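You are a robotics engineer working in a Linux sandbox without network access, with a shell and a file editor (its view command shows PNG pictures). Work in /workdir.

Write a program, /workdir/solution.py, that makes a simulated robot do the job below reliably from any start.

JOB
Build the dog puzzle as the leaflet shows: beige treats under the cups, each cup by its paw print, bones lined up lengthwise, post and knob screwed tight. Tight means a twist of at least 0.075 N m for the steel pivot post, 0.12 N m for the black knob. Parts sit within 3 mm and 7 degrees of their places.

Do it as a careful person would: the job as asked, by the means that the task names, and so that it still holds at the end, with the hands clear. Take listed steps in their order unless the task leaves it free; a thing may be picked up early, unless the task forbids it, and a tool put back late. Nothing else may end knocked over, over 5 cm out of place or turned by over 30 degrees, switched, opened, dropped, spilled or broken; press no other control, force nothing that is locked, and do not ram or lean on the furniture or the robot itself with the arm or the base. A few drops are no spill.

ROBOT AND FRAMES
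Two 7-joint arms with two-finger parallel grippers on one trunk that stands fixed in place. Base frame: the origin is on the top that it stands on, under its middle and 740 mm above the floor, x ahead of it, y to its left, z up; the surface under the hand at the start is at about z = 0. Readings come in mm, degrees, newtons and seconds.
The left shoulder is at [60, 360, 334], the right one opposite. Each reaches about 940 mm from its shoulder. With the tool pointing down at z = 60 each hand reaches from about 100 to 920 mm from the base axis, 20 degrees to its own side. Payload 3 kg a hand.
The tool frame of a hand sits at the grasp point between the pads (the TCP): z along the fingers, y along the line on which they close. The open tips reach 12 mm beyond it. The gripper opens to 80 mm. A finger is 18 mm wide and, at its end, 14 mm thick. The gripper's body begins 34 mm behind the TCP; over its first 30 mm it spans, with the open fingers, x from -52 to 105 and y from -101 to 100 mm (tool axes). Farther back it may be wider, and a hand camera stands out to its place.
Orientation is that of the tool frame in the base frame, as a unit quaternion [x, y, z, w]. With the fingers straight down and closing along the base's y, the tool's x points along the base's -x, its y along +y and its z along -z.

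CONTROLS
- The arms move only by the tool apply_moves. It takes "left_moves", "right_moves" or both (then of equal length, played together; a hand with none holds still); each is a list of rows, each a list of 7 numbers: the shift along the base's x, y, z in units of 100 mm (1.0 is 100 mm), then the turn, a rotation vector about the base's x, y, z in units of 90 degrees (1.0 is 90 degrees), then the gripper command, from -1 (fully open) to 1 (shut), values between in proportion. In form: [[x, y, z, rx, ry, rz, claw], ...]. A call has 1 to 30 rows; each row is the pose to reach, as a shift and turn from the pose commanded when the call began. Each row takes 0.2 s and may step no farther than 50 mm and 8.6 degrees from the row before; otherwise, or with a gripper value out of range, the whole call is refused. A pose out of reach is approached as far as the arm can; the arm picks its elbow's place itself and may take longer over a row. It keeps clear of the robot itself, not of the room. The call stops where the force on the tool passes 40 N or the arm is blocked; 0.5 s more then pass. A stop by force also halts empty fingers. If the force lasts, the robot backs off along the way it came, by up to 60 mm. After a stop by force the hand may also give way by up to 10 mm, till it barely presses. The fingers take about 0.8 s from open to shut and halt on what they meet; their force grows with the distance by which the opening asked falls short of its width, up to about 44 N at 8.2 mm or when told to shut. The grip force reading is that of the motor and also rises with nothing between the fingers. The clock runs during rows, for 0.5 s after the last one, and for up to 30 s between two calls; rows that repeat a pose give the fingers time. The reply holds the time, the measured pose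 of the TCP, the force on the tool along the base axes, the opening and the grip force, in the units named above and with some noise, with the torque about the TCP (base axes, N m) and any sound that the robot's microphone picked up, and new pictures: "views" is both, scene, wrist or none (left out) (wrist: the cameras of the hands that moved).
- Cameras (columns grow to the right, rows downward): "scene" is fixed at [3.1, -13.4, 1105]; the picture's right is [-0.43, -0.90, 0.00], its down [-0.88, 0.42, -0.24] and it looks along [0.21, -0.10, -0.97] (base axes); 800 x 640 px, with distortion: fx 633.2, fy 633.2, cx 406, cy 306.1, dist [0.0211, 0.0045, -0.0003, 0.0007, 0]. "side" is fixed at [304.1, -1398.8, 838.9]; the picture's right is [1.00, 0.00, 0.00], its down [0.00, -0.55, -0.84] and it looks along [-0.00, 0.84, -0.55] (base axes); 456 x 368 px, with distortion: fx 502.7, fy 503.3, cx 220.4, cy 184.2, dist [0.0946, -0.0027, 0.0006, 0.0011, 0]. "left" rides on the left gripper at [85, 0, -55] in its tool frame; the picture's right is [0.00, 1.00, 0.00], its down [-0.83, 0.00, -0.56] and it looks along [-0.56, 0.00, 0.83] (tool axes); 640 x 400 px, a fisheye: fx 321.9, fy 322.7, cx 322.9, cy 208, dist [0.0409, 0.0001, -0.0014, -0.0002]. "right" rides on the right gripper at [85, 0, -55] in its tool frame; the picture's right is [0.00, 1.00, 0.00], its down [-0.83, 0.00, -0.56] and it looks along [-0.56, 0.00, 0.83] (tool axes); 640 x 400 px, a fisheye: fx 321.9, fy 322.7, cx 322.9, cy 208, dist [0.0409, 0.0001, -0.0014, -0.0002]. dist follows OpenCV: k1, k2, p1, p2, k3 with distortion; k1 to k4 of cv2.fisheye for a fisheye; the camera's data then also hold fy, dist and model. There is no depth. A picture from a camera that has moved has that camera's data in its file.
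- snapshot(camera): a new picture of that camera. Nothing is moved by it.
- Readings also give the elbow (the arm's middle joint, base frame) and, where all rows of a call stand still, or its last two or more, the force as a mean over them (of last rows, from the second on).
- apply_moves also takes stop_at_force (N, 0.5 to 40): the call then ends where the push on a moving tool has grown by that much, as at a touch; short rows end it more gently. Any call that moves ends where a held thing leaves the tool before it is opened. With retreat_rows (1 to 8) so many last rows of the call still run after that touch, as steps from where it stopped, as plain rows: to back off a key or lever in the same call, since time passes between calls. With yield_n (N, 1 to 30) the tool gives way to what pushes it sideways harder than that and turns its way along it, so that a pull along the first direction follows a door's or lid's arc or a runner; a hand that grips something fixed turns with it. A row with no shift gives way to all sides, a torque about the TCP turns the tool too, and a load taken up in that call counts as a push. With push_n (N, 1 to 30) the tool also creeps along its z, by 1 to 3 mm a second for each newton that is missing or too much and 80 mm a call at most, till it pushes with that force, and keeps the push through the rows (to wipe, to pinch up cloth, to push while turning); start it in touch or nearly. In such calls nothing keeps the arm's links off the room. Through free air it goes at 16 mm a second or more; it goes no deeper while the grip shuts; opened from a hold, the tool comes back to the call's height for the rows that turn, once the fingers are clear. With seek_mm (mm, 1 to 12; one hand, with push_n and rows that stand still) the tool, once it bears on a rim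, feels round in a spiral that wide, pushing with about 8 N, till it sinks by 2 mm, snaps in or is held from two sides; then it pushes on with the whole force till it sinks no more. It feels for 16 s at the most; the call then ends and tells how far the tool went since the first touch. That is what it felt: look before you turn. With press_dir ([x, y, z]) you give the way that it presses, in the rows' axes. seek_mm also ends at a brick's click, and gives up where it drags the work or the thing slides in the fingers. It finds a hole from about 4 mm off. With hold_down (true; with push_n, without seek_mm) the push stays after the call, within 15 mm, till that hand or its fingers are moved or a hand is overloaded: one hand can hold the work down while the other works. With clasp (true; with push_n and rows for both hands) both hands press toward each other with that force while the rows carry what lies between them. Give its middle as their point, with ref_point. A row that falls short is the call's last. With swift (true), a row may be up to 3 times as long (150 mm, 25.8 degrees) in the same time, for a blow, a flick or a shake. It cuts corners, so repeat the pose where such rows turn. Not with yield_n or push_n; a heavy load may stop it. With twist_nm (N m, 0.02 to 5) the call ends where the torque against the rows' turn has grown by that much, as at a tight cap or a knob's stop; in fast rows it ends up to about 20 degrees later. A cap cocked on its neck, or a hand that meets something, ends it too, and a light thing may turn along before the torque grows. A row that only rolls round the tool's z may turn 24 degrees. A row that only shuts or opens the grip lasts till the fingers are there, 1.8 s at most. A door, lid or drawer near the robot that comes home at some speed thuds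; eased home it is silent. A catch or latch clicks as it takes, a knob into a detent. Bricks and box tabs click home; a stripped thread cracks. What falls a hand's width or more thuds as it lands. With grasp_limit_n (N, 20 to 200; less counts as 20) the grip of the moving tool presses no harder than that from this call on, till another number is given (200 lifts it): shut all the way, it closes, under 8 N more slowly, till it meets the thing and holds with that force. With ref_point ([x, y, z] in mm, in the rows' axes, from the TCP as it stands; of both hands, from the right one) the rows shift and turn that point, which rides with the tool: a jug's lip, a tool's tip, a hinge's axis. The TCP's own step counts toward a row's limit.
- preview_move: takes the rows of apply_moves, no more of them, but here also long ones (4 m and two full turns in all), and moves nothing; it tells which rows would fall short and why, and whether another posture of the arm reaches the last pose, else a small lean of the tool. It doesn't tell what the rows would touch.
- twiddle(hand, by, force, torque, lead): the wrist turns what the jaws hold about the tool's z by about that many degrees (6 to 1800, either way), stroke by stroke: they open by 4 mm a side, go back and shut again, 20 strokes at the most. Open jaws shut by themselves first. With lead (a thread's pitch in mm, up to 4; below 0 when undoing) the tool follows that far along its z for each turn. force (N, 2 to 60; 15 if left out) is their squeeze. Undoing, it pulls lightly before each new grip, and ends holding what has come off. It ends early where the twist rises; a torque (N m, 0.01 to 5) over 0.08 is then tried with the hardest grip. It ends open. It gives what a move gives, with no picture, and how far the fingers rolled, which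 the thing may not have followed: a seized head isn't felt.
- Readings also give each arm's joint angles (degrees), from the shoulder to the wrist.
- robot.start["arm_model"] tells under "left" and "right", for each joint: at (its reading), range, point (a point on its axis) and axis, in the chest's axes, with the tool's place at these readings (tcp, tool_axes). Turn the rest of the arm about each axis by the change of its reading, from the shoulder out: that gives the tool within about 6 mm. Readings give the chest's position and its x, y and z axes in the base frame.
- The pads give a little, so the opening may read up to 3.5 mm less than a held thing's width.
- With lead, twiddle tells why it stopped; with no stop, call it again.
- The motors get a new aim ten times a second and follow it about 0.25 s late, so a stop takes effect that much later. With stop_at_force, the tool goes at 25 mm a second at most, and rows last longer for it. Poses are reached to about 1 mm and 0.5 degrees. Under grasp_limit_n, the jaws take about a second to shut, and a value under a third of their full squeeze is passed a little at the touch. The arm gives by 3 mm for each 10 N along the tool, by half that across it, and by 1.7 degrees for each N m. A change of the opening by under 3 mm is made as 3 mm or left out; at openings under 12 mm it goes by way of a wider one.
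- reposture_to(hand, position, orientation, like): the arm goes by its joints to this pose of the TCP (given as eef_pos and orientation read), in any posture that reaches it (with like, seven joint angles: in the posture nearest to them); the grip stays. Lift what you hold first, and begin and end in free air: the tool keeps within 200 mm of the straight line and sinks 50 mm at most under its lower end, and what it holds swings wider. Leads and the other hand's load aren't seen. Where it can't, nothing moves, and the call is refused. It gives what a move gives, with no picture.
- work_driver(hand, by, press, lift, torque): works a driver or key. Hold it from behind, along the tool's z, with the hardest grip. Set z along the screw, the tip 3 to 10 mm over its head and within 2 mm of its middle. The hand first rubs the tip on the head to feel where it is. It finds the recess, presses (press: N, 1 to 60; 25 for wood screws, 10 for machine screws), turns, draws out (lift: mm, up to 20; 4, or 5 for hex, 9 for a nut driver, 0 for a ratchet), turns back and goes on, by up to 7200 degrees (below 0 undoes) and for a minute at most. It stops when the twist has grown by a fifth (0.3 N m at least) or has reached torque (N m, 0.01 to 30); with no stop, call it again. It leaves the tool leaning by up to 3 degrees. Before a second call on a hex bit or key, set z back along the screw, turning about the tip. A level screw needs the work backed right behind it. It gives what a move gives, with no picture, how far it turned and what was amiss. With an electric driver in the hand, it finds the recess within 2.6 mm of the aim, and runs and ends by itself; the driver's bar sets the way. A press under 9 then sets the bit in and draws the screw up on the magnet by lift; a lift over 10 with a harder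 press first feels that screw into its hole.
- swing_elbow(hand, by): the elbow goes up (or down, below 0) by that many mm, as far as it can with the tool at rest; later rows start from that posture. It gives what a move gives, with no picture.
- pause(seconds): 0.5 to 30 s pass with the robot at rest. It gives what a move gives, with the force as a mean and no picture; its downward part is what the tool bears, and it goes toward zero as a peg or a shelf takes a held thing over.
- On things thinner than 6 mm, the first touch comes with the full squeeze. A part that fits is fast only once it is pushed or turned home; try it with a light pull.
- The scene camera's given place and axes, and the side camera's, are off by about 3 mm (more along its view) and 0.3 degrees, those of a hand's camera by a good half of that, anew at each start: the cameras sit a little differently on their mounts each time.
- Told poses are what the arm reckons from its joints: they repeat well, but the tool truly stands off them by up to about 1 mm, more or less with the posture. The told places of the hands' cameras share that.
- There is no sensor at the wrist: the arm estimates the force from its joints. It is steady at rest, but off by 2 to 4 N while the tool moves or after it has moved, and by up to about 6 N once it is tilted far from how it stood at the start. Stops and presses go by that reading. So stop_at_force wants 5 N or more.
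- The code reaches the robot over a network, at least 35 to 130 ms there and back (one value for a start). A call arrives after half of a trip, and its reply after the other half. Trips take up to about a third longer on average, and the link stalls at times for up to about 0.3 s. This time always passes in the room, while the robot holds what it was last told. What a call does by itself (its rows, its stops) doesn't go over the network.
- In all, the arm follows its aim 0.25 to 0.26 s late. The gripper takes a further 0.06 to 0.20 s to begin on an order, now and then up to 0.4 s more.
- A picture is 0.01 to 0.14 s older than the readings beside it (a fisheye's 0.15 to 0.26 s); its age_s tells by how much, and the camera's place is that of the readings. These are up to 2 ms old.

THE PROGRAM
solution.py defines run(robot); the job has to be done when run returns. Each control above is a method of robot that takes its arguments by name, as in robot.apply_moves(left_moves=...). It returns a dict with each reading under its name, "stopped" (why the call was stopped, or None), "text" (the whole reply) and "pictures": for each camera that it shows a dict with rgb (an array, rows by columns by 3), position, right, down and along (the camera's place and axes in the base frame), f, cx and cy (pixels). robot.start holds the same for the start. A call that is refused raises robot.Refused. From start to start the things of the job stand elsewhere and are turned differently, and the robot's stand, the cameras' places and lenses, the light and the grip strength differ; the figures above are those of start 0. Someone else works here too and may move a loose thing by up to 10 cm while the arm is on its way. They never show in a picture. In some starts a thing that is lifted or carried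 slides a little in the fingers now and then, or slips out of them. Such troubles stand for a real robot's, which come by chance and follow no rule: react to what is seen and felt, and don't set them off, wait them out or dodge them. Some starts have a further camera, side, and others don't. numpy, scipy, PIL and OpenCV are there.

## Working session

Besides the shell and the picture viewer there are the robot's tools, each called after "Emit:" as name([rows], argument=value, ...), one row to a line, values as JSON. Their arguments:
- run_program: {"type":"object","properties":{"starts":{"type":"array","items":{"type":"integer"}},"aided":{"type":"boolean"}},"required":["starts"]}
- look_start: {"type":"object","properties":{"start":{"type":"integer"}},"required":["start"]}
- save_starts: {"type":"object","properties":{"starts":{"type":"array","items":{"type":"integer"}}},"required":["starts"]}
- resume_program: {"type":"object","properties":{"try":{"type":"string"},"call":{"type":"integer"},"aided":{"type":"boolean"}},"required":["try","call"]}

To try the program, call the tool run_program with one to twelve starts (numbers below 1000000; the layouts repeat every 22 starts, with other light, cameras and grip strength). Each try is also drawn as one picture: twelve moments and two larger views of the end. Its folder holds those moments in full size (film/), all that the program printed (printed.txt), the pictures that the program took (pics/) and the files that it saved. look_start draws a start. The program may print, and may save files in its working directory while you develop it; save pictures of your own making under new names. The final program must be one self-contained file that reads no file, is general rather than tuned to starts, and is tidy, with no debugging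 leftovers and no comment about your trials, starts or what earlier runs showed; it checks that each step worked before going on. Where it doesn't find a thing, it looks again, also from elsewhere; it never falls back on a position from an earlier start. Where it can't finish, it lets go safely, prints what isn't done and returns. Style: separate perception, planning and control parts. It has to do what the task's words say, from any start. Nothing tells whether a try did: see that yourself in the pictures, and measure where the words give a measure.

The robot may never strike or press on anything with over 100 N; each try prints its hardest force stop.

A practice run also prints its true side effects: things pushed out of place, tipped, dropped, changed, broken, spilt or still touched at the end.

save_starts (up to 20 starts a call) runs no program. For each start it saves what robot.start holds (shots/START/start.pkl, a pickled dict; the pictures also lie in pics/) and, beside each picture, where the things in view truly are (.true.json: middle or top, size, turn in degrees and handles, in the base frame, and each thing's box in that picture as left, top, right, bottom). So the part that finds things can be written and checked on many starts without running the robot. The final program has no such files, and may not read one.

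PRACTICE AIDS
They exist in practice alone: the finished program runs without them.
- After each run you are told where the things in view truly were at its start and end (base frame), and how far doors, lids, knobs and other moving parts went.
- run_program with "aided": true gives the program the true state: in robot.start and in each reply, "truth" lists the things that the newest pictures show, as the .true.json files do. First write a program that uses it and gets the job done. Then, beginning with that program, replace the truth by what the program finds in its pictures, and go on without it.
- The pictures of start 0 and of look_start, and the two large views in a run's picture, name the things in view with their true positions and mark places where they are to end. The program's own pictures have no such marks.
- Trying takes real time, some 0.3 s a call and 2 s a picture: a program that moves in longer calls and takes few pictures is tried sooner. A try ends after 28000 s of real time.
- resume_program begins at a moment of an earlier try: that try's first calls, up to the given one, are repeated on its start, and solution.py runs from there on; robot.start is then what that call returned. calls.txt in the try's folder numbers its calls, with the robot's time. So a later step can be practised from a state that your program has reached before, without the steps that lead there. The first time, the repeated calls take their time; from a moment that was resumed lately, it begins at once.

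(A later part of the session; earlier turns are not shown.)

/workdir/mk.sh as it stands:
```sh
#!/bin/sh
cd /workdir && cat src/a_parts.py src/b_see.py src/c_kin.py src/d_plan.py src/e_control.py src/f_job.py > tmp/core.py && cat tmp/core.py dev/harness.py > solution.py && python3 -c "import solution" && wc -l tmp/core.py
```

```bash
cd /workdir && cat src/f_job.py
```

```text
# =============================================================================
# The job
# =============================================================================

POST_SHAFT = Turned([(6, 30), (6, 101.8), (4, 102), (4, 113.4)])     # what shows of it above its block
POST_END = Turned([(4, 0), (4, 11.8), (6, 12), (6, 70)])             # what shows of it below the fingers
LOWEST_OVER_POST = POST_TOP - 46        # for the finger tips, before the palm meets the post


@dataclass
class Seat:
    """A place in the puzzle.  Its heights are those of the part's foot over the table."""
    kind: Kind
    base: Part          # the board, or the bone with the pocket
    spot: tuple         # in the base's axes
    entry: float        # where the part could first touch something
    release: float      # where it is let go
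    rest: float         # where it comes to lie

    def pose(self, z, base_pose=None):
        base_pose = self.base.pose if base_pose is None else base_pose
        lift = z - self.base.pose[2, 3]
        top = self.base.kind.shape.height
        return upright(carry(base_pose, (*self.spot, top)) + (lift - top) * UP, yaw_of(base_pose))

    @property
    def station(self):
        return Station(self.kind, self.pose(self.release), 4.0)


class Builder:
    """Finds the parts and fits them, one after the other."""

    def __init__(self, robot):
        self.body = Body(robot)
        self.arms = self.body.arms
        self.world, self.cups = None, None

    # --- Looking over the table ----------------------------------------------

    def look_from(self, places, pitch=-34):
        """Both hands' views from these places high over the table, where the cameras point straight down."""
        stopped = self.body.play({arm: arm.way([tool_pose(place, 0, pitch)]) for arm, place in zip(self.arms, places)}, True)
        if stopped:
            raise Setback(f"the arms were stopped: {stopped}")
        return [arm.last_view() for arm in self.arms]

    def survey(self):
        self.body.play({arm: arm.way([shifted(arm.aim, (-20, 0, max(0, 420 - arm.aim[2, 3])))]) for arm in self.arms})
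        views = self.look_from([(400, 230, 420), (400, -230, 420)]) + self.look_from([(530, 310, 400), (530, -300, 400)])
        board = max((part for view in views for part in sight(view, BOARD)), key=lambda part: part.score).pose
        self.world = World(board, *find_surroundings(views, board))
        self.body.play({arm: arm.way([PARKED[arm.side]]) for arm in self.arms})
        close_views = []
        for k, arm in enumerate(self.arms):
            close_views += self.calibrate_camera(arm)
            for view in views[k::2]:
                view.remount(arm.mount)
        self.cups = read_paws(close_views, self.world.board.pose)
        for view in views:
            self.world.observe(view)

    def calibrate_camera(self, arm):
        """Look at the board with the wrist at three turns; that tells how the camera truly sits."""
        shoulder = arm.kinematics.shoulder[:2]
        outward = origin(self.world.board.pose)[:2] - shoulder
        place = shoulder + unit(outward) * np.clip(length(outward), 350, 700)
        bearing = np.degrees(np.arctan2(outward[1], outward[0])) + (45 if arm.side == "right" else -45)
        views = [self.travel(arm, tool_pose((*place, 230), bearing + turn), look=True) for turn in (-110, 0, 110)]
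        fit = calibrate(views, self.world.board.pose)
        note("calib", arm.side, views[0].mount, fit.support, origin(fit.pose), yaw_of(fit.pose))
        arm.mount = views[0].mount
        self.world.move_board(fit.pose)
        return views

    # --- Getting about -------------------------------------------------------

    def obstacles(self, *ignoring):
        return Obstacles(self.world, self.body.stand, ignoring)

    def travel(self, arm, goal, look=False, load=None):
        """Bring a hand to a pose, with the other arm out of the way."""
        self.make_way(arm)
        plan = plan_route(arm.kinematics, arm.joints, arm.aim, goal, self.obstacles(), arm.opening, load)
        if plan is None:
            raise Setback(f"the {arm.side} arm has no clear way")
        return arm.go(*plan[0], look=look)

    def make_way(self, arm):
        for other in self.arms:
            if other is not arm and not other.parked:
                self.park(other)

    def park(self, arm):
        plan = plan_route(arm.kinematics, arm.joints, arm.aim, PARKED[arm.side], self.obstacles(), arm.opening)
        if plan is None:
            raise Setback(f"the {arm.side} arm has no clear way to its rest")
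        arm.go(*plan[0])
        arm.tidy_posture()

    def freshen(self, arm):
        """If the elbow has wandered far, go up into free air and set it upright."""
        (neat,), (leeway,) = arm.kinematics.solve(arm.aim[None])
        if not arm.parked and abs(neat - arm.joints).max() > 35:
            place = (430, np.clip(arm.aim[1, 3], -150, 150), 340)
            self.travel(arm, tool_pose(place, -90 if arm.side == "left" else 90))
            arm.tidy_posture()

    def approved(self, transfers, source, target):
        """The first of these transfers that has clear ways and that the robot's own preview finds in reach."""
        obstacles, rejected = self.obstacles(source), []
        for transfer in transfers:
            arm, grasp, release = transfer.arm, transfer.grasp, transfer.release
            if len(rejected) > 40:
                break
            if any(owner is arm and np.allclose(pose, end) for owner, pose in rejected for end in (grasp, release)):
                continue
            there = plan_route(arm.kinematics, arm.joints, arm.aim, raised(grasp, HOVER), self.obstacles(), source.opening)
            if there is None:
                note("no way there", arm.side, heading(grasp), pitch_of(grasp))
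                rejected.append((arm, grasp))
                continue
            load = carry(inverse(grasp) @ source.pose, source.kind.shape.skin)
            on = plan_route(arm.kinematics, there[1], raised(grasp, HOVER), raised(release, HOVER), obstacles,
                            source.kind.grip_width, load)
            if on is None:
                note("no way on", arm.side, heading(grasp), pitch_of(grasp), heading(release))
                rejected.append((None, release))
                continue
            self.make_way(arm)
            first_leg = [*there[0], grasp, raised(grasp, HOVER)]
            row = arm.first_shortfall([*first_leg, *on[0], release])
            if row is None:
                return transfer
            note("preview", arm.side, heading(grasp), pitch_of(grasp), heading(release), row, len(first_leg))
            rejected.append((arm, grasp if row < len(first_leg) else release))
        return None

    def plan(self, part, target):
        """A transfer of the part to its target or, failing that, to a better place to take it from."""
        source, obstacles = Station(part.kind, part.pose), self.obstacles(part)
        lean_cost = 0.6 if part.kind in (POST, KNOB) else 0.25
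        direct = list_transfers(self.arms, source, target, obstacles, lean_cost)
        transfer = self.approved(direct, source, target)
        if transfer:
            return transfer, target
        if part.kind is not POST:
            for station in staging_stations(part.kind, source, self.world, self.arms, obstacles)[:60:4]:
                if list_transfers(self.arms, station, target, obstacles, lean_cost):
                    transfer = self.approved(list_transfers(self.arms, source, station, obstacles), source, station)
                    if transfer:
                        return transfer, station
        raise Setback(f"no arm can take the {part.kind.name} where it lies")

    # --- Taking a part -------------------------------------------------------

    def nearest(self, kind, pose):
        parts = self.world.best(kind)
        if not parts:
            raise Setback(f"no {kind.name} is in sight")
        return min(parts, key=lambda part: apart(part.pose, pose))

    def approach(self, kind, target):
        """Bring a hand over a part of this kind, till a close look finds it where it was expected."""
        part = self.nearest(kind, target.pose)
        for _ in range(6):
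            for arm in self.arms:
                self.freshen(arm)
            transfer, station = self.plan(part, target)
            arm, source = transfer.arm, Station(kind, part.pose)
            note("plan", kind.name, origin(part.pose), arm.side, transfer.cost, heading(transfer.grasp), pitch_of(transfer.grasp),
                 heading(transfer.release), "direct" if station is target else origin(station.pose))
            arm.opening = source.opening
            view = self.travel(arm, raised(transfer.grasp, HOVER), look=True)
            self.world.observe(view, around(part.pose, 130))
            expected, part = part, self.nearest(kind, part.pose)
            grasp = self.regrasp(transfer.grasp, expected.pose, part)
            note("seen", origin(part.pose), part.score, apart(part.pose, expected.pose))
            if apart(part.pose, expected.pose) < 8 and self.obstacles(part).room([grasp], source.opening)[0] > 2:
                transfer.grasp = grasp
                return transfer, station, part, view
        raise Setback(f"the {kind.name} doesn't stay put")

    @staticmethod
    def regrasp(grasp, old_pose, part):
        """The same grasp on the part where it is now."""
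        turn = wrapped(yaw_of(part.pose) - yaw_of(old_pose), 180) if part.kind.shape.period else 0
        middle = carry(part.pose, part.kind.tip_height * UP + 12 * UP)
        return tool_pose((*middle[:2], grasp[2, 3]), heading(grasp) + turn, pitch_of(grasp))

    def measure_post(self, arm, post, view):
        """The post leans in its block; a second view from the side tells how."""
        above = arm.aim
        side = max((shifted(above, way * 70 * above[:3, 1] + 10 * UP) for way in (-1, 1)),
                   key=lambda pose: min(arm.kinematics.solve(pose[None])[1][0], self.obstacles().room([pose], arm.opening)[0]))
        views = [view, arm.go(side, look=True)]
        arm.go(above)
        guesses = [post.pose @ frame(turn=(*lean, 0)) for lean in ((0, 0), *circle(2.0, 6))]
        fit = max((align(views, POST_SHAFT, guess, (1, 1, 0.5, 2, 2, 0)) for guess in guesses), key=lambda fit: fit.support)
        note("post", origin(fit.pose), tilt_of(fit.pose), carry(fit.pose, (0, 0, 84)), fit.support)
        return Part(POST, fit.pose)

    def take(self, arm, part, grasp, view):
        """Grip the part and lift it.  Returns its pose in the tool's axes."""
        kind, seen = part.kind, part
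        if kind is POST:
            seen = self.measure_post(arm, part, view)
            grasp = self.regrasp(grasp, part.pose, seen)
        arm.go(raised(grasp, kind.shape.height - kind.tip_height + 8), step=25)
        if self.body.play({arm: arm.way([grasp], 4)}, look=kind is not POST, stop_at_force=8):
            raise Setback(f"the fingers met something on their way down to the {kind.name}")
        if kind is not POST:
            fit = align([view, arm.last_view()], kind.shape, part.pose, (3, 3, 1, 0, 0, 3 if kind.shape.period else 0))
            last = check_fit([arm.last_view()], kind.shape, fit.pose)
            note("bottom", origin(fit.pose), fit.support, last.support, last.shown, carry(inverse(arm.pose), origin(fit.pose)))
            seen = Part(kind, fit.pose)
        hold = self.centred(kind, inverse(arm.pose) @ seen.pose)
        arm.set_fingers(0, kind.grip_force)
        note("grip", arm.width, arm.reading("finger_force"))
        if abs(arm.width - kind.grip_width + 1.5) > 3.5:
            raise Setback(f"the fingers missed the {kind.name}")
        self.world.forget(part)
        self.world.post_in_block &= kind is not POST
        arm.go(raised(arm.aim, 30), step=10)
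        arm.go(raised(arm.aim, HOVER - 30), step=25)
        return hold

    @staticmethod
    def centred(kind, hold):
        """Where a part ends up between the pads once they have closed on it, with its x square to them."""
        axis = unit(hold[:3, 2] * (1, 0, 1))
        middle = carry(hold, (kind.tip_height + 12) * UP) * (1, 0, 1)
        centred = frame(middle - (kind.tip_height + 12) * axis)
        centred[:3, :3] = np.stack([np.cross((0, 1, 0), axis), (0, 1, 0), axis], 1)
        return centred

    # --- Setting a part down -------------------------------------------------

    def bring(self, arm, kind, hold, release):
        """Carry the held part over its place and look.  Returns the view without the part, and how it is held now."""
        view = self.travel(arm, raised(release, HOVER), look=True, load=carry(hold, kind.shape.skin))
        shape = POST_END if kind is POST else kind.shape
        middle = frame((kind.tip_height + 12) * UP)
        fit = align([view], shape, arm.pose @ hold, (0.6, 0.3, 2.5, 0.3, 1.0, 0.5 if shape.period else 0))
        change = inverse(arm.pose @ hold) @ fit.pose
        note("held", origin(change), motion(np.eye(4), change)[1], fit.support, fit.shown, arm.width)
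        if fit.support > 0.4:
            hold = inverse(arm.pose) @ fit.pose
        return view.without([carry(arm.pose @ hold, kind.shape.skin)]), hold

    def locate(self, view, base):
        """Measure the board, or a bone on it, in a close view."""
        others = [part.skin for part in self.world.parts() if part is not base and part.skin[:, 2].max() > base.skin[:, 2].max()]
        shape = PRINTED_BOARD if base.kind is BOARD else base.kind.shape
        fit = align([view.without(others)], shape, base.pose, (3, 3, 1, 0.2, 0.2, 1.5), (5, 3, 2, 1, 1))
        note("base", base.kind.name, origin(fit.pose) - origin(base.pose), yaw_of(fit.pose) - yaw_of(base.pose), fit.support, fit.shown)
        if fit.support < 0.4:
            raise Setback(f"the {base.kind.name} isn't where it was")
        return fit.pose

    def lower(self, arm, seat, hold, release, base_pose):
        """Lower the held part into its seat, feeling for the way in where it is caught."""
        def tool_at(z):
            pose = seat.pose(z, base_pose)
            turn = heading(release) - heading(pose @ inverse(hold))
            return pose @ upright((0, 0, 0), 180 * np.round(turn / 180) if seat.kind.shape.period else turn) @ inverse(hold)

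        bottom = tool_at(seat.release)
        arm.go(tool_at(seat.entry + 7), step=20)
        by_touch = seat.release <= seat.rest or seat.kind in (POST, KNOB)
        for _ in range(4):
            left = arm.pose[2, 3] - bottom[2, 3]
            touched = arm.feel(raised(arm.aim, -left - 3 * by_touch), 2.5)
            left = arm.pose[2, 3] - bottom[2, 3]
            note("lower", touched, left, origin(arm.pose) - origin(bottom), arm.reading("wrist_force"))
            if left < 3.5:
                return
            arm.seek(4, 8)
            note("seek", origin(arm.pose) - origin(bottom), self.body.readings["stopped"])
        raise Setback(f"the {seat.kind.name} doesn't go in")

    def let_go(self, arm, kind, look=True):
        arm.set_fingers(kind.grip_width + 10)
        arm.go(raised(arm.aim, 30), step=12)
        return arm.go(raised(arm.aim, HOVER - 30), step=25, look=look)

    def screw(self, arm, seat, base_pose, torque):
        """Screw the part that stands started in its thread down tight."""
        kind = seat.kind
        if abs(pitch_of(arm.aim)) > 4:
            self.let_go(arm, kind, False)
            raise Setback("regrip")
        arm.set_fingers(kind.grip_width + 8)
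        arm.go(tool_pose((*origin(seat.pose(0, base_pose))[:2], arm.aim[2, 3]), heading(arm.aim)), step=5)
        for _ in range(8):
            tight = arm.twiddle(720, torque)
            r = self.body.readings
            note("twiddle", tight, r.get("fingers rolled"), r["stopped"], origin(arm.pose), heading(arm.pose))
            if tight:
                return
        raise Setback(f"the {kind.name} doesn't come tight")

    def fit(self, seat):
        kind = seat.kind
        while True:
            target = seat.station
            transfer, station, part, view = self.approach(kind, target)
            arm = transfer.arm
            hold = self.take(arm, part, transfer.grasp, view)
            view, hold = self.bring(arm, kind, hold, transfer.release)
            if station is target:
                break
            arm.go(raised(transfer.release, 8), step=20)
            arm.feel(raised(transfer.release, -2))
            self.world.loose.append(Part(kind, station.pose))
            self.world.observe(self.let_go(arm, kind), around(station.pose, 60))
        base_pose = self.locate(view, seat.base)
        if seat.base is self.world.board:
            self.world.move_board(base_pose)
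        self.lower(arm, seat, hold, transfer.release, base_pose)
        if kind in (POST, KNOB):
            self.screw(arm, seat, base_pose, 0.14 if kind is POST else 0.2)
        part = Part(kind, seat.pose(seat.rest))
        self.world.fitted.append(part)
        view = self.let_go(arm, kind)
        fit = align([view], kind.shape, seat.pose(seat.rest, base_pose), (2, 2, 2, 0, 0, 4 if kind.shape.period else 0))
        note("rest", kind.name, origin(fit.pose) - origin(seat.pose(seat.rest, base_pose)), yaw_of(fit.pose) - yaw_of(base_pose), fit.support, fit.shown)
        if kind.shape.period:
            part.pose = upright(origin(part.pose), yaw_of(fit.pose))
        return part

    # --- The leaflet's steps -------------------------------------------------

    def build(self):
        self.survey()
        board = self.world.board

        def over_post(kind, rest):
            return Seat(kind, board, (0, 0), POST_TOP, max(rest, LOWEST_OVER_POST - kind.tip_height), rest)

        def fill(bone):
            top = bone.pose[2, 3] + bone.kind.shape.height
            for pocket in POCKETS:
                self.fit(Seat(BROWN, bone, pocket, top, top + 1.5 - BROWN.tip_height, top - 17))

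        for well in WELLS:
            self.fit(Seat(BEIGE, board, well, BOARD_TOP, BOARD_TOP + 1.5 - BEIGE.tip_height, 7))
        for well, cup in zip(WELLS, self.cups):
            self.fit(Seat(cup, board, well, BOARD_TOP, 23, 23))
        self.fit(Seat(POST, board, (0, 0), BOARD_TOP, 21.8, 18.1))
        self.fit(over_post(SPACER, 30))
        fill(self.fit(over_post(ORANGE, 44)))
        fill(self.fit(over_post(TEAL, 65)))
        self.fit(over_post(WHITE, 86))
        self.fit(over_post(COLLAR, 101))
        self.fit(Seat(KNOB, board, (0, 0), POST_TOP, 123.5, 120))
        for arm in self.arms:
            self.park(arm)


def run(robot):
    Builder(robot).build()
```

View /workdir/start0/pics/000_scene.png

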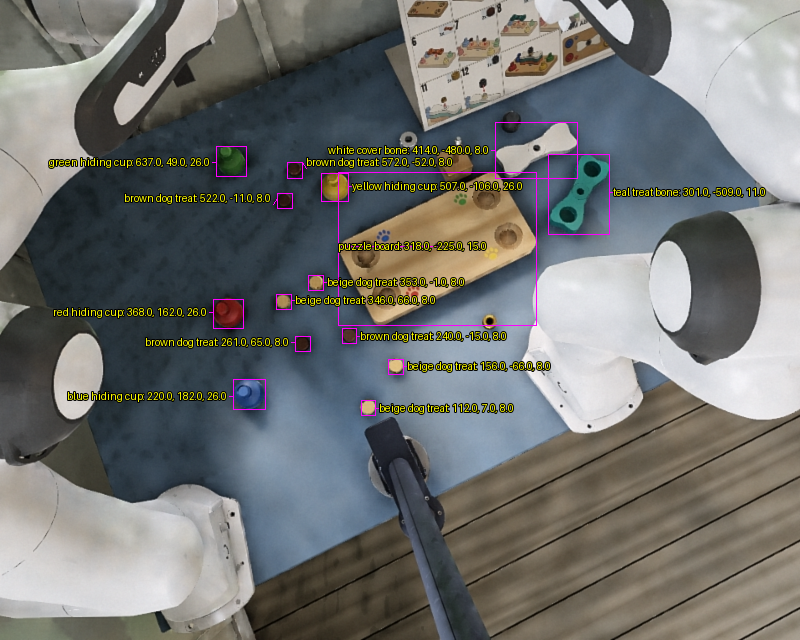

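```bash
cd /workdir && cat runs/011_start10/log.txt | cut -c1-220 | head -120; cat tmp/r2.py; ls runs/011_start10; ls runs
```

```text
#8 t25 calib left [-0.8 -0.6 -3.7 0.1 -0.1 -0.0] 0.96 [305.0 -11.0 -0.0] -89.99
#13 t42 calib right [-0.8 -0.4 1.3 -0.1 -0.0 0.0] 0.99 [304.7 -10.5 0.0] -90.06
#14 t42 plan beige treat [200.7 203.5 0.0] right 0.15 -120.00 0.00 -135.00 direct
#15 t56 seen [200.4 205.1 0.0] 0.90 1.62
#17 t59 bottom [200.4 205.1 0.1] 0.85 0.81 1.00 [-0.1 -0.2 16.5]
#18 t61 grip 21.90 16.80
#21 t65 held [0.6 -0.0 -1.1] [-0.0 1.3 -0.0] 0.44 0.55 21.50
#21 t65 base board [-0.1 0.1 -0.1] 0.06 0.97 0.91
#23 t68 lower False 0.45 [0.8 0.5 0.5] [0.8 0.3 -0.6]
#26 t71 rest beige treat [0.6 -0.2 5.4] 0.00 0.70 1.00
#27 t71 plan beige treat [325.0 242.5 0.0] right 0.55 -105.00 0.00 -120.00 direct
#28 t74 seen [324.5 242.2 0.0] 0.87 0.64
#30 t77 bottom [324.3 242.0 -0.4] 0.88 0.90 1.00 [0.1 -0.2 16.7]
#31 t79 grip 22.40 16.10
#34 t83 held [0.8 -0.0 -1.1] [-0.0 1.1 -0.0] 0.43 0.59 22.40
#34 t83 base board [0.4 0.3 0.2] -0.01 0.92 0.62
#36 t86 lower False 0.42 [0.6 0.2 0.4] [-1.5 1.8 0.6]
#39 t90 rest beige treat [1.6 1.6 7.7] 0.00 0.72 1.00
#40 t90 plan beige treat [215.4 318.2 0.0] right 7.30 135.00 16.00 -135.00 direct
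#41 t95 seen [214.3 321.8 0.0] 0.80 3.77
#43 t99 bottom [214.3 321.6 0.3] 0.76 0.66 1.00 [4.6 0.2 17.1]
#44 t101 grip 21.70 16.60
#47 t108 held [0.0 0.0 1.1] [-0.0 -0.1 -0.0] 0.64 0.15 21.70
#47 t108 base board [-0.4 -0.9 -0.3] -0.03 0.99 0.32
#49 t111 lower False 0.63 [0.2 0.5 0.6] [-1.9 2.6 -0.5]
#52 t115 rest beige treat [0.1 0.3 -0.4] -0.00 0.33 1.00
#55 t122 plan beige treat [301.7 361.3 0.0] right 2.32 105.00 0.00 60.00 direct
#56 t127 seen [301.5 361.2 0.0] 0.83 0.21
#58 t131 bottom [301.3 361.2 -0.0] 0.86 0.86 1.00 [-0.5 -0.0 15.9]
#59 t132 grip 22.20 15.80
#62 t138 held [0.5 0.3 -0.9] [-0.0 0.7 -0.0] 0.59 0.59 22.20
#62 t138 base board [0.1 0.9 -0.1] 0.09 0.97 0.75
#64 t141 lower False 0.01 [0.6 0.6 0.0] [1.2 1.5 -1.6]
#67 t145 rest beige treat [0.8 -0.0 5.0] 0.00 0.68 1.00
#68 t145 plan red cup [331.2 442.9 0.0] right 6.69 90.00 23.00 120.00 direct
#69 t149 seen [331.4 444.2 0.0] 0.57 1.22
#71 t153 bottom [331.4 444.4 -0.2] 0.79 0.76 1.00 [17.7 0.2 43.6]
#72 t154 grip 21.10 29.90
#75 t159 held [0.7 0.5 -0.0] [-0.1 0.2 -0.0] 0.68 0.44 21.10
#75 t159 base board [-0.6 0.2 -0.3] -0.16 0.99 0.30
#77 t163 lower True -0.51 [-0.3 0.2 -0.5] [1.0 2.0 -0.2]
#80 t166 rest red cup [-0.4 -0.2 -0.6] 0.00 0.82 1.00
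#83 t173    pv: right hand would fall short: row 1, 2, 3, 4, 5 (row 1: the arm would meet the other arm; short by 49.0 mm and 4.0 degrees; another posture of the arm reaches the last pose)
#83 t173 preview right 120.00 0.00 90.00 0 4
#84 t173    pv: right hand would fall short: row 1, 2, 3, 4, 5 (row 1: the arm would meet the other arm; short by 45.0 mm and 2.0 degrees; another posture of the arm reaches the last pose)
#84 t173 preview right 105.00 0.00 75.00 0 4
#85 t173    pv: right hand would fall short: row 1, 2, 3, 4, 5, 6 (row 1: the arm would meet the other arm; short by 56.0 mm and 0.0 degrees; another posture of the arm reaches the last pose)
#85 t173 preview right 90.00 0.00 60.00 0 4
#86 t173    pv: right hand would fall short: row 2, 3, 4, 5, 6 (row 2: the arm would meet the other arm; short by 47.0 mm and 6.0 degrees; another posture of the arm reaches the last pose)
#86 t173 preview right 135.00 0.00 105.00 1 5
#87 t173    pv: right hand would fall short: row 1, 2, 3, 4, 5, 6 (row 1: the arm would meet the other arm; short by 88.0 mm and 4.0 degrees; another posture of the arm reaches the last pose)
#87 t173 preview right 75.00 0.00 45.00 0 4
#88 t173    pv: right hand would fall short: row 1, 2, 3, 4, 5, 6 (row 1: the arm would meet the other arm; short by 99.0 mm and 8.0 degrees; another posture of the arm reaches the last pose)
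#88 t173 preview right 60.00 0.00 30.00 0 4
#89 t173    pv: right hand would fall short: row 2, 3, 4, 5, 6 (row 2: the arm would meet the other arm; short by 47.0 mm and 8.0 degrees; another posture of the arm reaches the last pose)
#89 t173 preview right 150.00 0.00 120.00 1 5
#90 t173    pv: right hand would fall short: row 4, 5, 6, 7, 8, 9 (row 4: the arm would meet the other arm; short by 88.0 mm and 37.0 degrees; another posture of the arm reaches the last pose)
#90 t173 preview right -120.00 0.00 -150.00 3 7
#91 t173    pv: right hand would fall short: row 1, 2, 3, 4, 5 (row 1: the arm would meet the other arm; short by 49.0 mm and 4.0 degrees; another posture of the arm reaches the last pose)
#91 t173 preview right 120.00 0.00 75.00 0 4
#92 t173    pv: right hand would fall short: row 1, 2, 3, 4, 5 (row 1: the arm would meet the other arm; short by 45.0 mm and 2.0 degrees; another posture of the arm reaches the last pose)
#92 t173 preview right 105.00 0.00 60.00 0 4
#93 t173    pv: right hand would fall short: row 1, 2, 3, 4, 5 (row 1: the arm would meet the other arm; short by 56.0 mm and 0.0 degrees; another posture of the arm reaches the last pose)
#93 t173 preview right 90.00 0.00 45.00 0 4
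#94 t173    pv: right hand would fall short: row 2, 3, 4, 5, 6 (row 2: the arm would meet the other arm; short by 47.0 mm and 6.0 degrees; another posture of the arm reaches the last pose)
#94 t173 preview right 135.00 0.00 90.00 1 5
#95 t173    pv: right hand would fall short: row 1, 2, 3, 4, 5, 6 (row 1: the arm would meet the other arm; short by 88.0 mm and 4.0 degrees; another posture of the arm reaches the last pose)
#95 t173 preview right 75.00 0.00 30.00 0 4
#96 t173    pv: right hand would fall short: row 1, 2, 3, 4, 5, 6 (row 1: the arm would meet the other arm; short by 99.0 mm and 8.0 degrees; another posture of the arm reaches the last pose)
#96 t173 preview right 60.00 0.00 15.00 0 4
#97 t173    pv: right hand would fall short: row 2, 3, 4, 5, 6 (row 2: the arm would meet the other arm; short by 47.0 mm and 8.0 degrees; another posture of the arm reaches the last pose)
#97 t173 preview right 150.00 0.00 105.00 1 5
#98 t173    pv: right hand would fall short: row 4, 5, 6, 7, 8, 9 (row 4: the arm would meet the other arm; short by 88.0 mm and 37.0 degrees; another posture of the arm reaches the last pose)
#98 t173 preview right -120.00 0.00 -165.00 3 7
#99 t173    pv: right hand would fall short: row 1, 2, 3, 4, 5 (row 1: the arm would meet the other arm; short by 49.0 mm and 4.0 degrees; another posture of the arm reaches the last pose)
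#99 t173 preview right 120.00 0.00 75.00 0 4
#100 t173    pv: right hand would fall short: row 1, 2, 3, 4, 5 (row 1: the arm would meet the other arm; short by 45.0 mm and 2.0 degrees; another posture of the arm reaches the last pose)
#100 t173 preview right 105.00 0.00 60.00 0 4
#101 t173    pv: right hand would fall short: row 1, 2, 3, 4, 5 (row 1: the arm would meet the other arm; short by 56.0 mm and 0.0 degrees; another posture of the arm reaches the last pose)
#101 t173 preview right 90.00 0.00 45.00 0 4
#102 t173    pv: right hand would fall short: row 2, 3, 4, 5, 6 (row 2: the arm would meet the other arm; short by 47.0 mm and 6.0 degrees; another posture of the arm reaches the last pose)
#102 t173 preview right 135.00 0.00 90.00 1 5
#103 t173    pv: right hand would fall short: row 1, 2, 3, 4, 5, 6 (row 1: the arm would meet the other arm; short by 88.0 mm and 4.0 degrees; another posture of the arm reaches the last pose)
#103 t173 preview right 75.00 0.00 30.00 0 4
#104 t173    pv: right hand would fall short: row 1, 2, 3, 4, 5, 6 (row 1: the arm would meet the other arm; short by 99.0 mm and 8.0 degrees; another posture of the arm reaches the last pose)
#104 t173 preview right 60.00 0.00 15.00 0 4
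#105 t173    pv: right hand would fall short: row 2, 3, 4, 5, 6 (row 2: the arm would meet the other arm; short by 47.0 mm and 8.0 degrees; another posture of the arm reaches the last pose)
#105 t173 preview right 150.00 0.00 105.00 1 5
#106 t173    pv: right hand would fall short: row 4, 5, 6, 7, 8, 9 (row 4: the arm would meet the other arm; short by 88.0 mm and 37.0 degrees; another posture of the arm reaches the last pose)
#106 t173 preview right -120.00 0.00 -165.00 3 7
#107 t173    pv: right hand would fall short: row 1, 2, 3, 4, 5 (row 1: the arm would meet the other arm; short by 49.0 mm and 4.0 degrees; another posture of the arm reaches the last pose)
#107 t173 preview right 120.00 0.00 75.00 0 4
#108 t173    pv: right hand would fall short: row 1, 2, 3, 4, 5 (row 1: the arm would meet the other arm; short by 45.0 mm and 2.0 degrees; another posture of the arm reaches the last pose)
#108 t173 preview right 105.00 0.00 60.00 0 4
#109 t173    pv: right hand would fall short: row 1, 2, 3, 4, 5, 6 (row 1: the arm would meet the other arm; short by 56.0 mm and 0.0 degrees; another posture of the arm reaches the last pose)
#109 t173 preview right 90.00 0.00 45.00 0 4
#110 t173    pv: right hand would fall short: row 2, 3, 4, 5, 6 (row 2: the arm would meet the other arm; short by 47.0 mm and 6.0 degrees; another posture of the arm reaches the last pose)
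#110 t173 preview right 135.00 0.00 90.00 1 5
#111 t173    pv: right hand would fall short: row 1, 2, 3, 4, 5, 6 (row 1: the arm would meet the other arm; short by 88.0 mm and 4.0 degrees; another posture of the arm reaches the last pose)
#111 t173 preview right 75.00 0.00 30.00 0 4
#112 t173    pv: right hand would fall short: row 1, 2, 3, 4, 5, 6 (row 1: the arm would meet the other arm; short by 99.0 mm and 8.0 degrees; another posture of the arm reaches the last pose)
#112 t173 preview right 60.00 0.00 15.00 0 4
#113 t173    pv: right hand would fall short: row 2, 3, 4, 5 (row 2: the arm would meet the other arm; short by 47.0 mm and 8.0 degrees; another posture of the arm reaches the last pose)
#113 t173 preview right 150.00 0.00 105.00 1 5
#114 t173    pv: right hand would fall short: row 4, 5, 6, 7, 8 (row 4: the arm would meet the other arm; short by 88.0 mm and 37.0 degrees; another posture of the arm reaches the last pose)
#114 t173 preview right -120.00 0.00 -165.00 3 7
#115 t173    pv: right hand would fall short: row 1, 2, 3, 4, 5 (row 1: the arm would meet the other arm; short by 49.0 mm and 4.0 degrees; another posture of the arm reaches the last pose)
#115 t173 preview right 120.00 0.00 75.00 0 4
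#116 t173    pv: right hand would fall short: row 1, 2, 3, 4, 5 (row 1: the arm would meet the other arm; short by 45.0 mm and 2.0 degrees; another posture of the arm reaches the last pose)
#116 t173 preview right 105.00 0.00 60.00 0 4
#117 t173    pv: right hand would fall short: row 1, 2, 3, 4, 5 (row 1: the arm would meet the other arm; short by 56.0 mm and 0.0 degrees; another posture of the arm reaches the last pose)
#117 t173 preview right 90.00 0.00 45.00 0 4
#118 t173    pv: right hand would fall short: row 2, 3, 4, 5, 6 (row 2: the arm would meet the other arm; short by 47.0 mm and 6.0 degrees; another posture of the arm reaches the last pose)
#118 t173 preview right 135.00 0.00 90.00 1 5
#119 t173    pv: right hand would fall short: row 1, 2, 3, 4, 5, 6 (row 1: the arm would meet the other arm; short by 88.0 mm and 4.0 degrees; another posture of the arm reaches the last pose)
#119 t173 preview right 75.00 0.00 30.00 0 4
#120 t173    pv: right hand would fall short: row 1, 2, 3, 4, 5, 6 (row 1: the arm would meet the other arm; short by 99.0 mm and 8.0 degrees; another posture of the arm reaches the last pose)
#120 t173 preview right 60.00 0.00 15.00 0 4
#121 t173    pv: right hand would fall short: row 2, 3, 4, 5, 6 (row 2: the arm would meet the other arm; short by 47.0 mm and 8.0 degrees; another posture of the arm reaches the last pose)
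#121 t173 preview right 150.00 0.00 105.00 1 5
from replay import *
T=Try('011_start10'); print(len(T.files),sorted(T.files)[:12])
ims=[full(T.view(n,s)) for n,s in((2,'left'),(2,'right'),(3,'left'),(3,'right'))]+[full(T.view(n)) for n in (17,21,26,47,75)]
grid(ims,3,'tmp/a.jpg',.85)
vs=[T.view(n,s) for n in(2,3) for s in('left','right')]
le,leaf=find_surroundings(vs,upright((305,-10,0),-90)); print(le,leaf[leaf[:,2]==0][:,:2].astype(int).tolist())
for n in (23,24,25,26,36,37,38,39,64,65,67): print(n,T.rec[n][2]['right_eef_pos'],T.rec[n][2]['right_gripper_width'],[t['centre'] for t in T.truth(n,'beige') if t['centre'][2]>10])
calls.txt
film
film.png
log.txt
pics
printed.txt
rec.pkl
solution.py
003_start0
004_start0
005_start0
006_start0
007_start0
008_start1
008_start10
008_start11
008_start2
008_start3
008_start5
008_start7
008_start8
009_start22
009_start24
009_start26
009_start28
009_start30
009_start31
009_start32
009_start33
009_start34
009_start38
009_start40
009_start43
010_start4
011_start10
```

```bash
cd /workdir; cat tmp/lay.py; cat tmp/t1.py; cat dev/show.py
```

```text
import json,glob
for s in range(22):
    T={}
    for f in glob.glob(f'shots/{s}/pics/*.true.json'):
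        for t in json.load(open(f))['things']:
            T[(t['name'],tuple(t['centre']))]=t
    names={}
    for (n,c),t in T.items(): names.setdefault(n,[]).append((int(c[0]),int(c[1]))+((int(t['yaw']),) if 'bone' in n or 'board' in n else ()))
    print(s,' '.join(f"{n.split()[0]}:{str(v).replace(' ','')}" for n,v in sorted(names.items(), key=lambda a:a[0].split()[-1]+a[0])))
import sys,glob,time,pickle; sys.path.insert(0,'dev'); sys.path.insert(0,'.')
from t_see import mkview,load
from solution import *
np.set_printoptions(precision=1,suppress=True,linewidth=190)
for R in sorted(glob.glob('runs/009_start*'))[:12]:
    ds=[load(R,n) for n in 'Al Ar'.split()]; vs=[mkview(d['pic']) for d in ds]
    t=time.time(); b=max((p for v in vs for p in sight(v,BOARD)),key=lambda p:p.score)
    le,leaf=find_surroundings(vs,b.pose); f=leaf[leaf[:,2]==0]
    print(R[-2:],origin(b.pose),round(b.score,2),le,le-origin(b.pose)[1],f.min(0),f.max(0),np.median(f[:,0]),time.time()-t)
st=pickle.load(open('shots/21/start.pkl','rb'))
class Rb: start=st; Refused=KeyError
B=Builder(Rb); B.world=World(b.pose,le,leaf); t=time.time()
for v in vs: B.world.observe(v)
print(time.time()-t,[(p.kind.name,origin(p.pose)[:2].round().tolist(),round(float(p.score),2)) for p in B.world.loose])
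for p in B.world.loose:
    if p.kind is BLOCK: continue
    t=time.time(); tg=Station(p.kind,raised(b.pose,82),4)
    T=list_transfers(B.arms,Station(p.kind,p.pose),tg,B.obstacles(p))
    t1=time.time()
    if T:
        a=T[0].arm; q=a.kinematics.solve(PARKED[a.side][None])[0][0]
        r=plan_route(a.kinematics,q,PARKED[a.side],raised(T[0].grasp,HOVER),B.obstacles(),40)
    print(p.kind.name,len(T),T and (T[0].arm.side,round(T[0].cost,1),round(heading(T[0].grasp)),round(pitch_of(T[0].grasp)),r and (len(r[0]),r[1])),round(t1-t,2),round(time.time()-t1,2))
import cv2,numpy as np,pickle,sys
def load(R,n): return pickle.load(open(f'{R}/{n}.pkl','rb'))
def grid(ims,cols,path,scale=1.0):
    h=max(i.shape[0] for i in ims); w=max(i.shape[1] for i in ims)
    ims=[cv2.copyMakeBorder(i,0,h-i.shape[0],0,w-i.shape[1],0) for i in ims]
    while len(ims)%cols: ims.append(np.zeros_like(ims[0]))
    m=np.vstack([np.hstack(ims[i:i+cols]) for i in range(0,len(ims),cols)])
    if scale!=1: m=cv2.resize(m,None,fx=scale,fy=scale,interpolation=cv2.INTER_CUBIC if scale>1 else cv2.INTER_AREA)
    cv2.imwrite(path,m)
if __name__=='__main__':
    R=sys.argv[1]; cols=int(sys.argv[2]); sc=float(sys.argv[3])
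    ims=[]
    for n in sys.argv[4:]:
        im=load(R,n)['pic']['rgb'][:,:,::-1].copy()
        cv2.putText(im,n,(5,15),0,0.5,(0,255,255),1); ims.append(im)
    grid(ims,cols,'tmp/a.jpg',sc)
```

```bash
cd /workdir && ./mk.sh && sed -i "1s/.*/import sys; sys.path.insert(0,'dev')\nfrom replay import */" tmp/r2.py && python3 tmp/r2.py; python3 tmp/lay.py; cat shots/0/pics/*scene.true.json | head -c 1500
```

```text
1497 tmp/core.py
34 [(0, 'left'), (0, 'right'), (0, 'scene'), (0, 'side'), (2, 'left'), (2, 'right'), (3, 'left'), (3, 'right'), (6, 'left'), (7, 'left'), (8, 'left'), (11, 'right')]
650.0 [[640, -550], [540, -540], [530, -530], [530, -520], [530, -510], [530, -500], [530, -490], [530, -480], [530, -470], [530, -460], [530, -450], [530, -440], [530, -430], [530, -420], [530, -410], [530, -400], [530, -390], [530, -380], [530, -370], [530, -360], [530, -350], [535, -340], [535, -330], [535, -320], [535, -310], [535, -300], [535, -290], [535, -280], [535, -270], [535, -260], [535, -250], [535, -240], [535, -230], [535, -220], [535, -210], [540, -200], [540, -190], [540, -180], [540, -170], [540, -160], [540, -150], [540, -140], [540, -130], [540, -120], [545, -110]]
23 [264.2, 112.8, 45.3] 21.5 [[265.0, 113.0, 36.0]]
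24 [264.1, 112.8, 45.2] 35.5 [[265.0, 113.0, 22.0]]
25 [263.7, 112.5, 74.9] 35.5 [[265.0, 113.0, 22.0]]
26 [263.8, 112.2, 120.1] 35.5 [[265.0, 113.0, 22.0]]
36 [348.1, 112.9, 45.7] 22.4 [[265.0, 113.0, 22.0], [349.0, 114.0, 37.0]]
37 [348.1, 112.9, 45.6] 35.3 [[265.0, 113.0, 22.0], [349.0, 114.0, 22.0]]
38 [347.7, 112.5, 75.1] 35.3 [[265.0, 113.0, 22.0], [349.0, 114.0, 22.0]]
39 [347.8, 112.7, 119.7] 35.3 [[265.0, 113.0, 22.0], [349.0, 114.0, 22.0]]
64 [347.1, -132.8, 44.1] 22.2 [[265.0, 113.0, 22.0], [263.0, -132.0, 22.0], [349.0, 114.0, 22.0], [347.0, -133.0, 36.0]]
65 [347.1, -132.8, 44.1] 35.1 [[265.0, 113.0, 22.0], [263.0, -132.0, 22.0], [349.0, 114.0, 22.0], [347.0, -133.0, 22.0]]
67 [346.3, -133.4, 119.0] 35.1 [[265.0, 113.0, 22.0], [263.0, -132.0, 22.0], [349.0, 114.0, 22.0], [347.0, -133.0, 22.0]]
0 puzzle:[(318,-225,-89)] orange:[(112,-528,80)] teal:[(301,-509,-54)] white:[(414,-480,-90)] blue:[(220,182)] green:[(637,49)] red:[(368,162)] yellow:[(507,-106)] beige:[(156,-66),(112,7),(353,-1),(346,66)] brown:[(240,-15),(261,65),(522,-11),(572,-52)]
1 puzzle:[(279,-220,-95)] orange:[(150,-521,31)] teal:[(338,-493,-98)] white:[(448,-507,-68)] blue:[(125,117)] green:[(626,59)] red:[(317,238)] yellow:[(479,-77)] beige:[(160,55),(166,4),(264,-12),(255,98)] brown:[(358,42),(377,143),(470,5),(500,74)]
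2 puzzle:[(279,-247,91)] orange:[(193,-550,144)] teal:[(341,-534,91)] white:[(429,-485,-91)] blue:[(168,211)] green:[(510,154)] red:[(360,124)] yellow:[(435,-133)] beige:[(111,-55),(244,24),(362,-37),(240,87)] brown:[(472,-49),(389,56),(414,-24),(563,-15)]
3 puzzle:[(300,-184,-86)] orange:[(217,-517,116)] teal:[(337,-463,-100)] white:[(432,-505,-87)] blue:[(152,61)] green:[(374,283)] red:[(340,177)] yellow:[(497,-91)] beige:[(152,-88),(244,110),(247,17),(402,62)] brown:[(426,18),(454,92),(594,-65),(554,4)]
4 puzzle:[(257,181,89)] orange:[(210,-105,80)] teal:[(304,-137,-98)] white:[(434,-200,-31)] blue:[(132,587)] green:[(532,568)] red:[(318,570)] yellow:[(425,359)] beige:[(188,377),(149,477),(241,419),(283,480)] brown:[(357,391),(356,439),(516,343),(452,542)]
5 puzzle:[(260,-185,-84)] orange:[(207,-457,-39)] teal:[(334,-447,-95)] white:[(405,-633,-33)] blue:[(124,177)] green:[(478,161)] red:[(320,203)] yellow:[(436,-138)] beige:[(117,-33),(256,107),(247,36),(320,67)] brown:[(355,15),(310,122),(527,-35),(481,68)]
6 puzzle:[(285,-228,-80)] orange:[(111,-509,-126)] teal:[(286,-523,-99)] white:[(452,-482,24)] blue:[(184,182)] green:[(413,233)] red:[(328,164)] yellow:[(442,-249)] beige:[(180,18),(372,-23),(383,45),(256,15)] brown:[(436,-24),(342,100),(487,-176),(477,27)]
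7 puzzle:[(286,-121,-83)] orange:[(181,-475,162)] teal:[(340,-443,-100)] white:[(435,-436,85)] blue:[(147,216)] green:[(528,231)] red:[(319,327)] yellow:[(440,-26)] beige:[(206,158),(250,236),(291,84),(431,74)] brown:[(241,111),(344,96),(496,132),(300,205)]
8 puzzle:[(261,-222,-87)] orange:[(191,-523,-68)] teal:[(315,-519,-101)] white:[(473,-504,-67)] blue:[(81,172)] green:[(603,137)] red:[(296,145)] yellow:[(427,-130)] beige:[(155,-20),(69,73),(283,5),(322,75)] brown:[(338,13),(361,169),(584,-35),(458,82)]
9 puzzle:[(284,186,96)] orange:[(122,-106,-98)] teal:[(322,-114,-111)] white:[(431,-178,-79)] blue:[(211,555)] green:[(595,529)] red:[(351,670)] yellow:[(463,346)] beige:[(165,387),(314,522),(272,395),(239,448)] brown:[(381,392),(438,451),(501,463),(324,441)]
10 puzzle:[(305,-10,-90)] orange:[(192,-226,-175)] teal:[(281,-347,166)] white:[(440,-314,-106)] blue:[(88,210)] green:[(402,318)] red:[(332,444)] yellow:[(588,141)] beige:[(201,206),(215,321),(325,244),(302,360)] brown:[(403,208),(330,292),(501,189),(576,216)]
11 puzzle:[(298,-208,-91)] orange:[(189,-471,33)] teal:[(314,-533,-95)] white:[(441,-531,-77)] blue:[(222,123)] green:[(519,124)] red:[(331,187)] yellow:[(438,-132)] beige:[(131,-45),(43,71),(169,9),(222,7)] brown:[(432,-61),(475,38),(327,52),(366,108)]
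12 puzzle:[(305,190,-90)] orange:[(157,-70,-21)] teal:[(288,-92,-90)] white:[(455,-164,81)] blue:[(231,593)] green:[(473,597)] red:[(348,604)] yellow:[(472,282)] beige:[(177,327),(195,508),(282,460),(224,425)] brown:[(416,398),(344,521),(581,287),(473,397)]
13 puzzle:[(322,-186,-93)] orange:[(199,-496,-44)] teal:[(326,-488,-96)] white:[(428,-506,101)] blue:[(166,183)] green:[(444,173)] red:[(286,228)] yellow:[(566,-92)] beige:[(141,-50),(135,15),(299,31),(228,27)] brown:[(402,43),(356,117),(564,12),(469,86)]
14 puzzle:[(321,-222,-87)] orange:[(151,-487,130)] teal:[(298,-499,-118)] white:[(463,-462,-5)] blue:[(163,113)] green:[(504,37)] red:[(386,220)] yellow:[(498,-168)] beige:[(128,-30),(201,8),(169,-85),(260,4)] brown:[(471,-101),(398,12),(570,-153),(492,144)]
15 puzzle:[(324,-133,-88)] orange:[(207,-499,-97)] teal:[(311,-410,-100)] white:[(433,-399,-80)] blue:[(99,170)] green:[(392,311)] red:[(287,329)] yellow:[(516,22)] beige:[(215,103),(141,82),(283,93),(201,185)] brown:[(458,43),(253,213),(435,119),(437,166)]
16 puzzle:[(264,-210,73)] orange:[(122,-500,-118)] teal:[(281,-491,-100)] white:[(386,-560,-88)] blue:[(87,175)] green:[(416,285)] red:[(294,252)] yellow:[(454,-152)] beige:[(173,53),(140,101),(231,4),(250,94)] brown:[(321,15),(344,81),(473,30),(462,110)]
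17 puzzle:[(294,-219,-96)] orange:[(196,-493,-68)] teal:[(324,-584,114)] white:[(430,-511,-95)] blue:[(239,144)] green:[(564,130)] red:[(337,265)] yellow:[(506,-229)] beige:[(135,-3),(124,43),(401,17),(349,-16)] brown:[(228,2),(479,45),(632,-23),(543,47)]
18 puzzle:[(277,81,-78)] orange:[(178,-170,-25)] teal:[(344,-198,-87)] white:[(424,-190,-94)] blue:[(252,493)] green:[(547,462)] red:[(379,490)] yellow:[(513,251)] beige:[(121,184),(200,409),(290,333),(352,302)] brown:[(401,290),(242,362),(406,420),(312,385)]
19 puzzle:[(286,-190,-95)] orange:[(200,-478,-129)] teal:[(309,-499,-91)] white:[(444,-571,59)] blue:[(167,206)] green:[(555,184)] red:[(330,240)] yellow:[(490,-173)] beige:[(125,-104),(198,89),(266,26),(249,141)] brown:[(408,37),(395,103),(600,-122),(490,18)]
20 puzzle:[(323,-21,-92)] orange:[(179,-256,164)] teal:[(310,-305,-83)] white:[(412,-300,-110)] blue:[(348,353)] green:[(566,267)] red:[(460,469)] yellow:[(458,149)] beige:[(202,205),(114,224),(282,220),(178,298)] brown:[(385,174),(340,255),(572,195),(435,290)]
21 puzzle:[(303,-211,-100)] orange:[(132,-530,5)] teal:[(276,-510,-108)] white:[(447,-526,-1)] blue:[(278,200)] green:[(554,146)] red:[(362,225)] yellow:[(568,-120)] beige:[(121,-50),(243,52),(370,-6),(222,98)] brown:[(439,15),(315,121),(567,30),(424,104)]
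{"time_s": 0.0, "things": [{"name": "puzzle board", "centre": [318.0, -225.0, 15.0], "size": [324.0, 164.0, 30.0], "yaw": -89.0, "tilt": 0, "foot_top_z": [0.0, 30.0], "box": [338, 172, 536, 325]}, {"name": "beige dog treat", "centre": [156.0, -66.0, 8.0], "size": [25.0, 25.0, 15.0], "yaw": 114.0, "tilt": 0, "foot_top_z": [0.0, 15.0], "box": [388, 359, 403, 374]}, {"name": "red hiding cup", "centre": [368.0, 162.0, 26.0], "size": [50.0, 50.0, 51.0], "yaw": 21.0, "tilt": 0, "foot_top_z": [0.0, 51.0], "box": [213, 299, 243, 328]}, {"name": "beige dog treat", "centre": [112.0, 7.0, 8.0], "size": [25.0, 25.0, 15.0], "yaw": -60.0, "tilt": 0, "foot_top_z": [0.0, 15.0], "box": [361, 400, 375, 415]}, {"name": "blue hiding cup", "centre": [220.0, 182.0, 26.0], "size": [50.0, 50.0, 51.0], "yaw": -44.0, "tilt": 0, "foot_top_z": [0.0, 51.0], "box": [233, 379, 265, 409]}, {"name": "beige dog treat", "centre": [353.0, -1.0, 8.0], "size": [25.0, 25.0, 15.0], "yaw": -104.0, "tilt": 0, "foot_top_z": [0.0, 15.0], "box": [308, 275, 323, 290]}, {"name": "yellow hiding cup", "centre": [507.0, -106.0, 26.0], "size": [50.0, 50.0, 51.0], "yaw": 54.0, "tilt": 0, "foot_top_z": [0.0, 51.0], "box": [321, 173, 348, 201]}, {"name": "beige dog treat", "centre": [346.0, 66.0, 8.0], "size": [25.0, 25.0, 15.0], "yaw": -170.0, "tilt": 0, "foot_top_z": [0.0, 15.0], "box": [276, 294, 291, 309]}, {"name": "green hiding cup", "centre": [637.0, 49.0, 26.0], "size": [50.0, 50.0, 51.0], "yaw": -67.0, "tilt": 0, "foot_
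```

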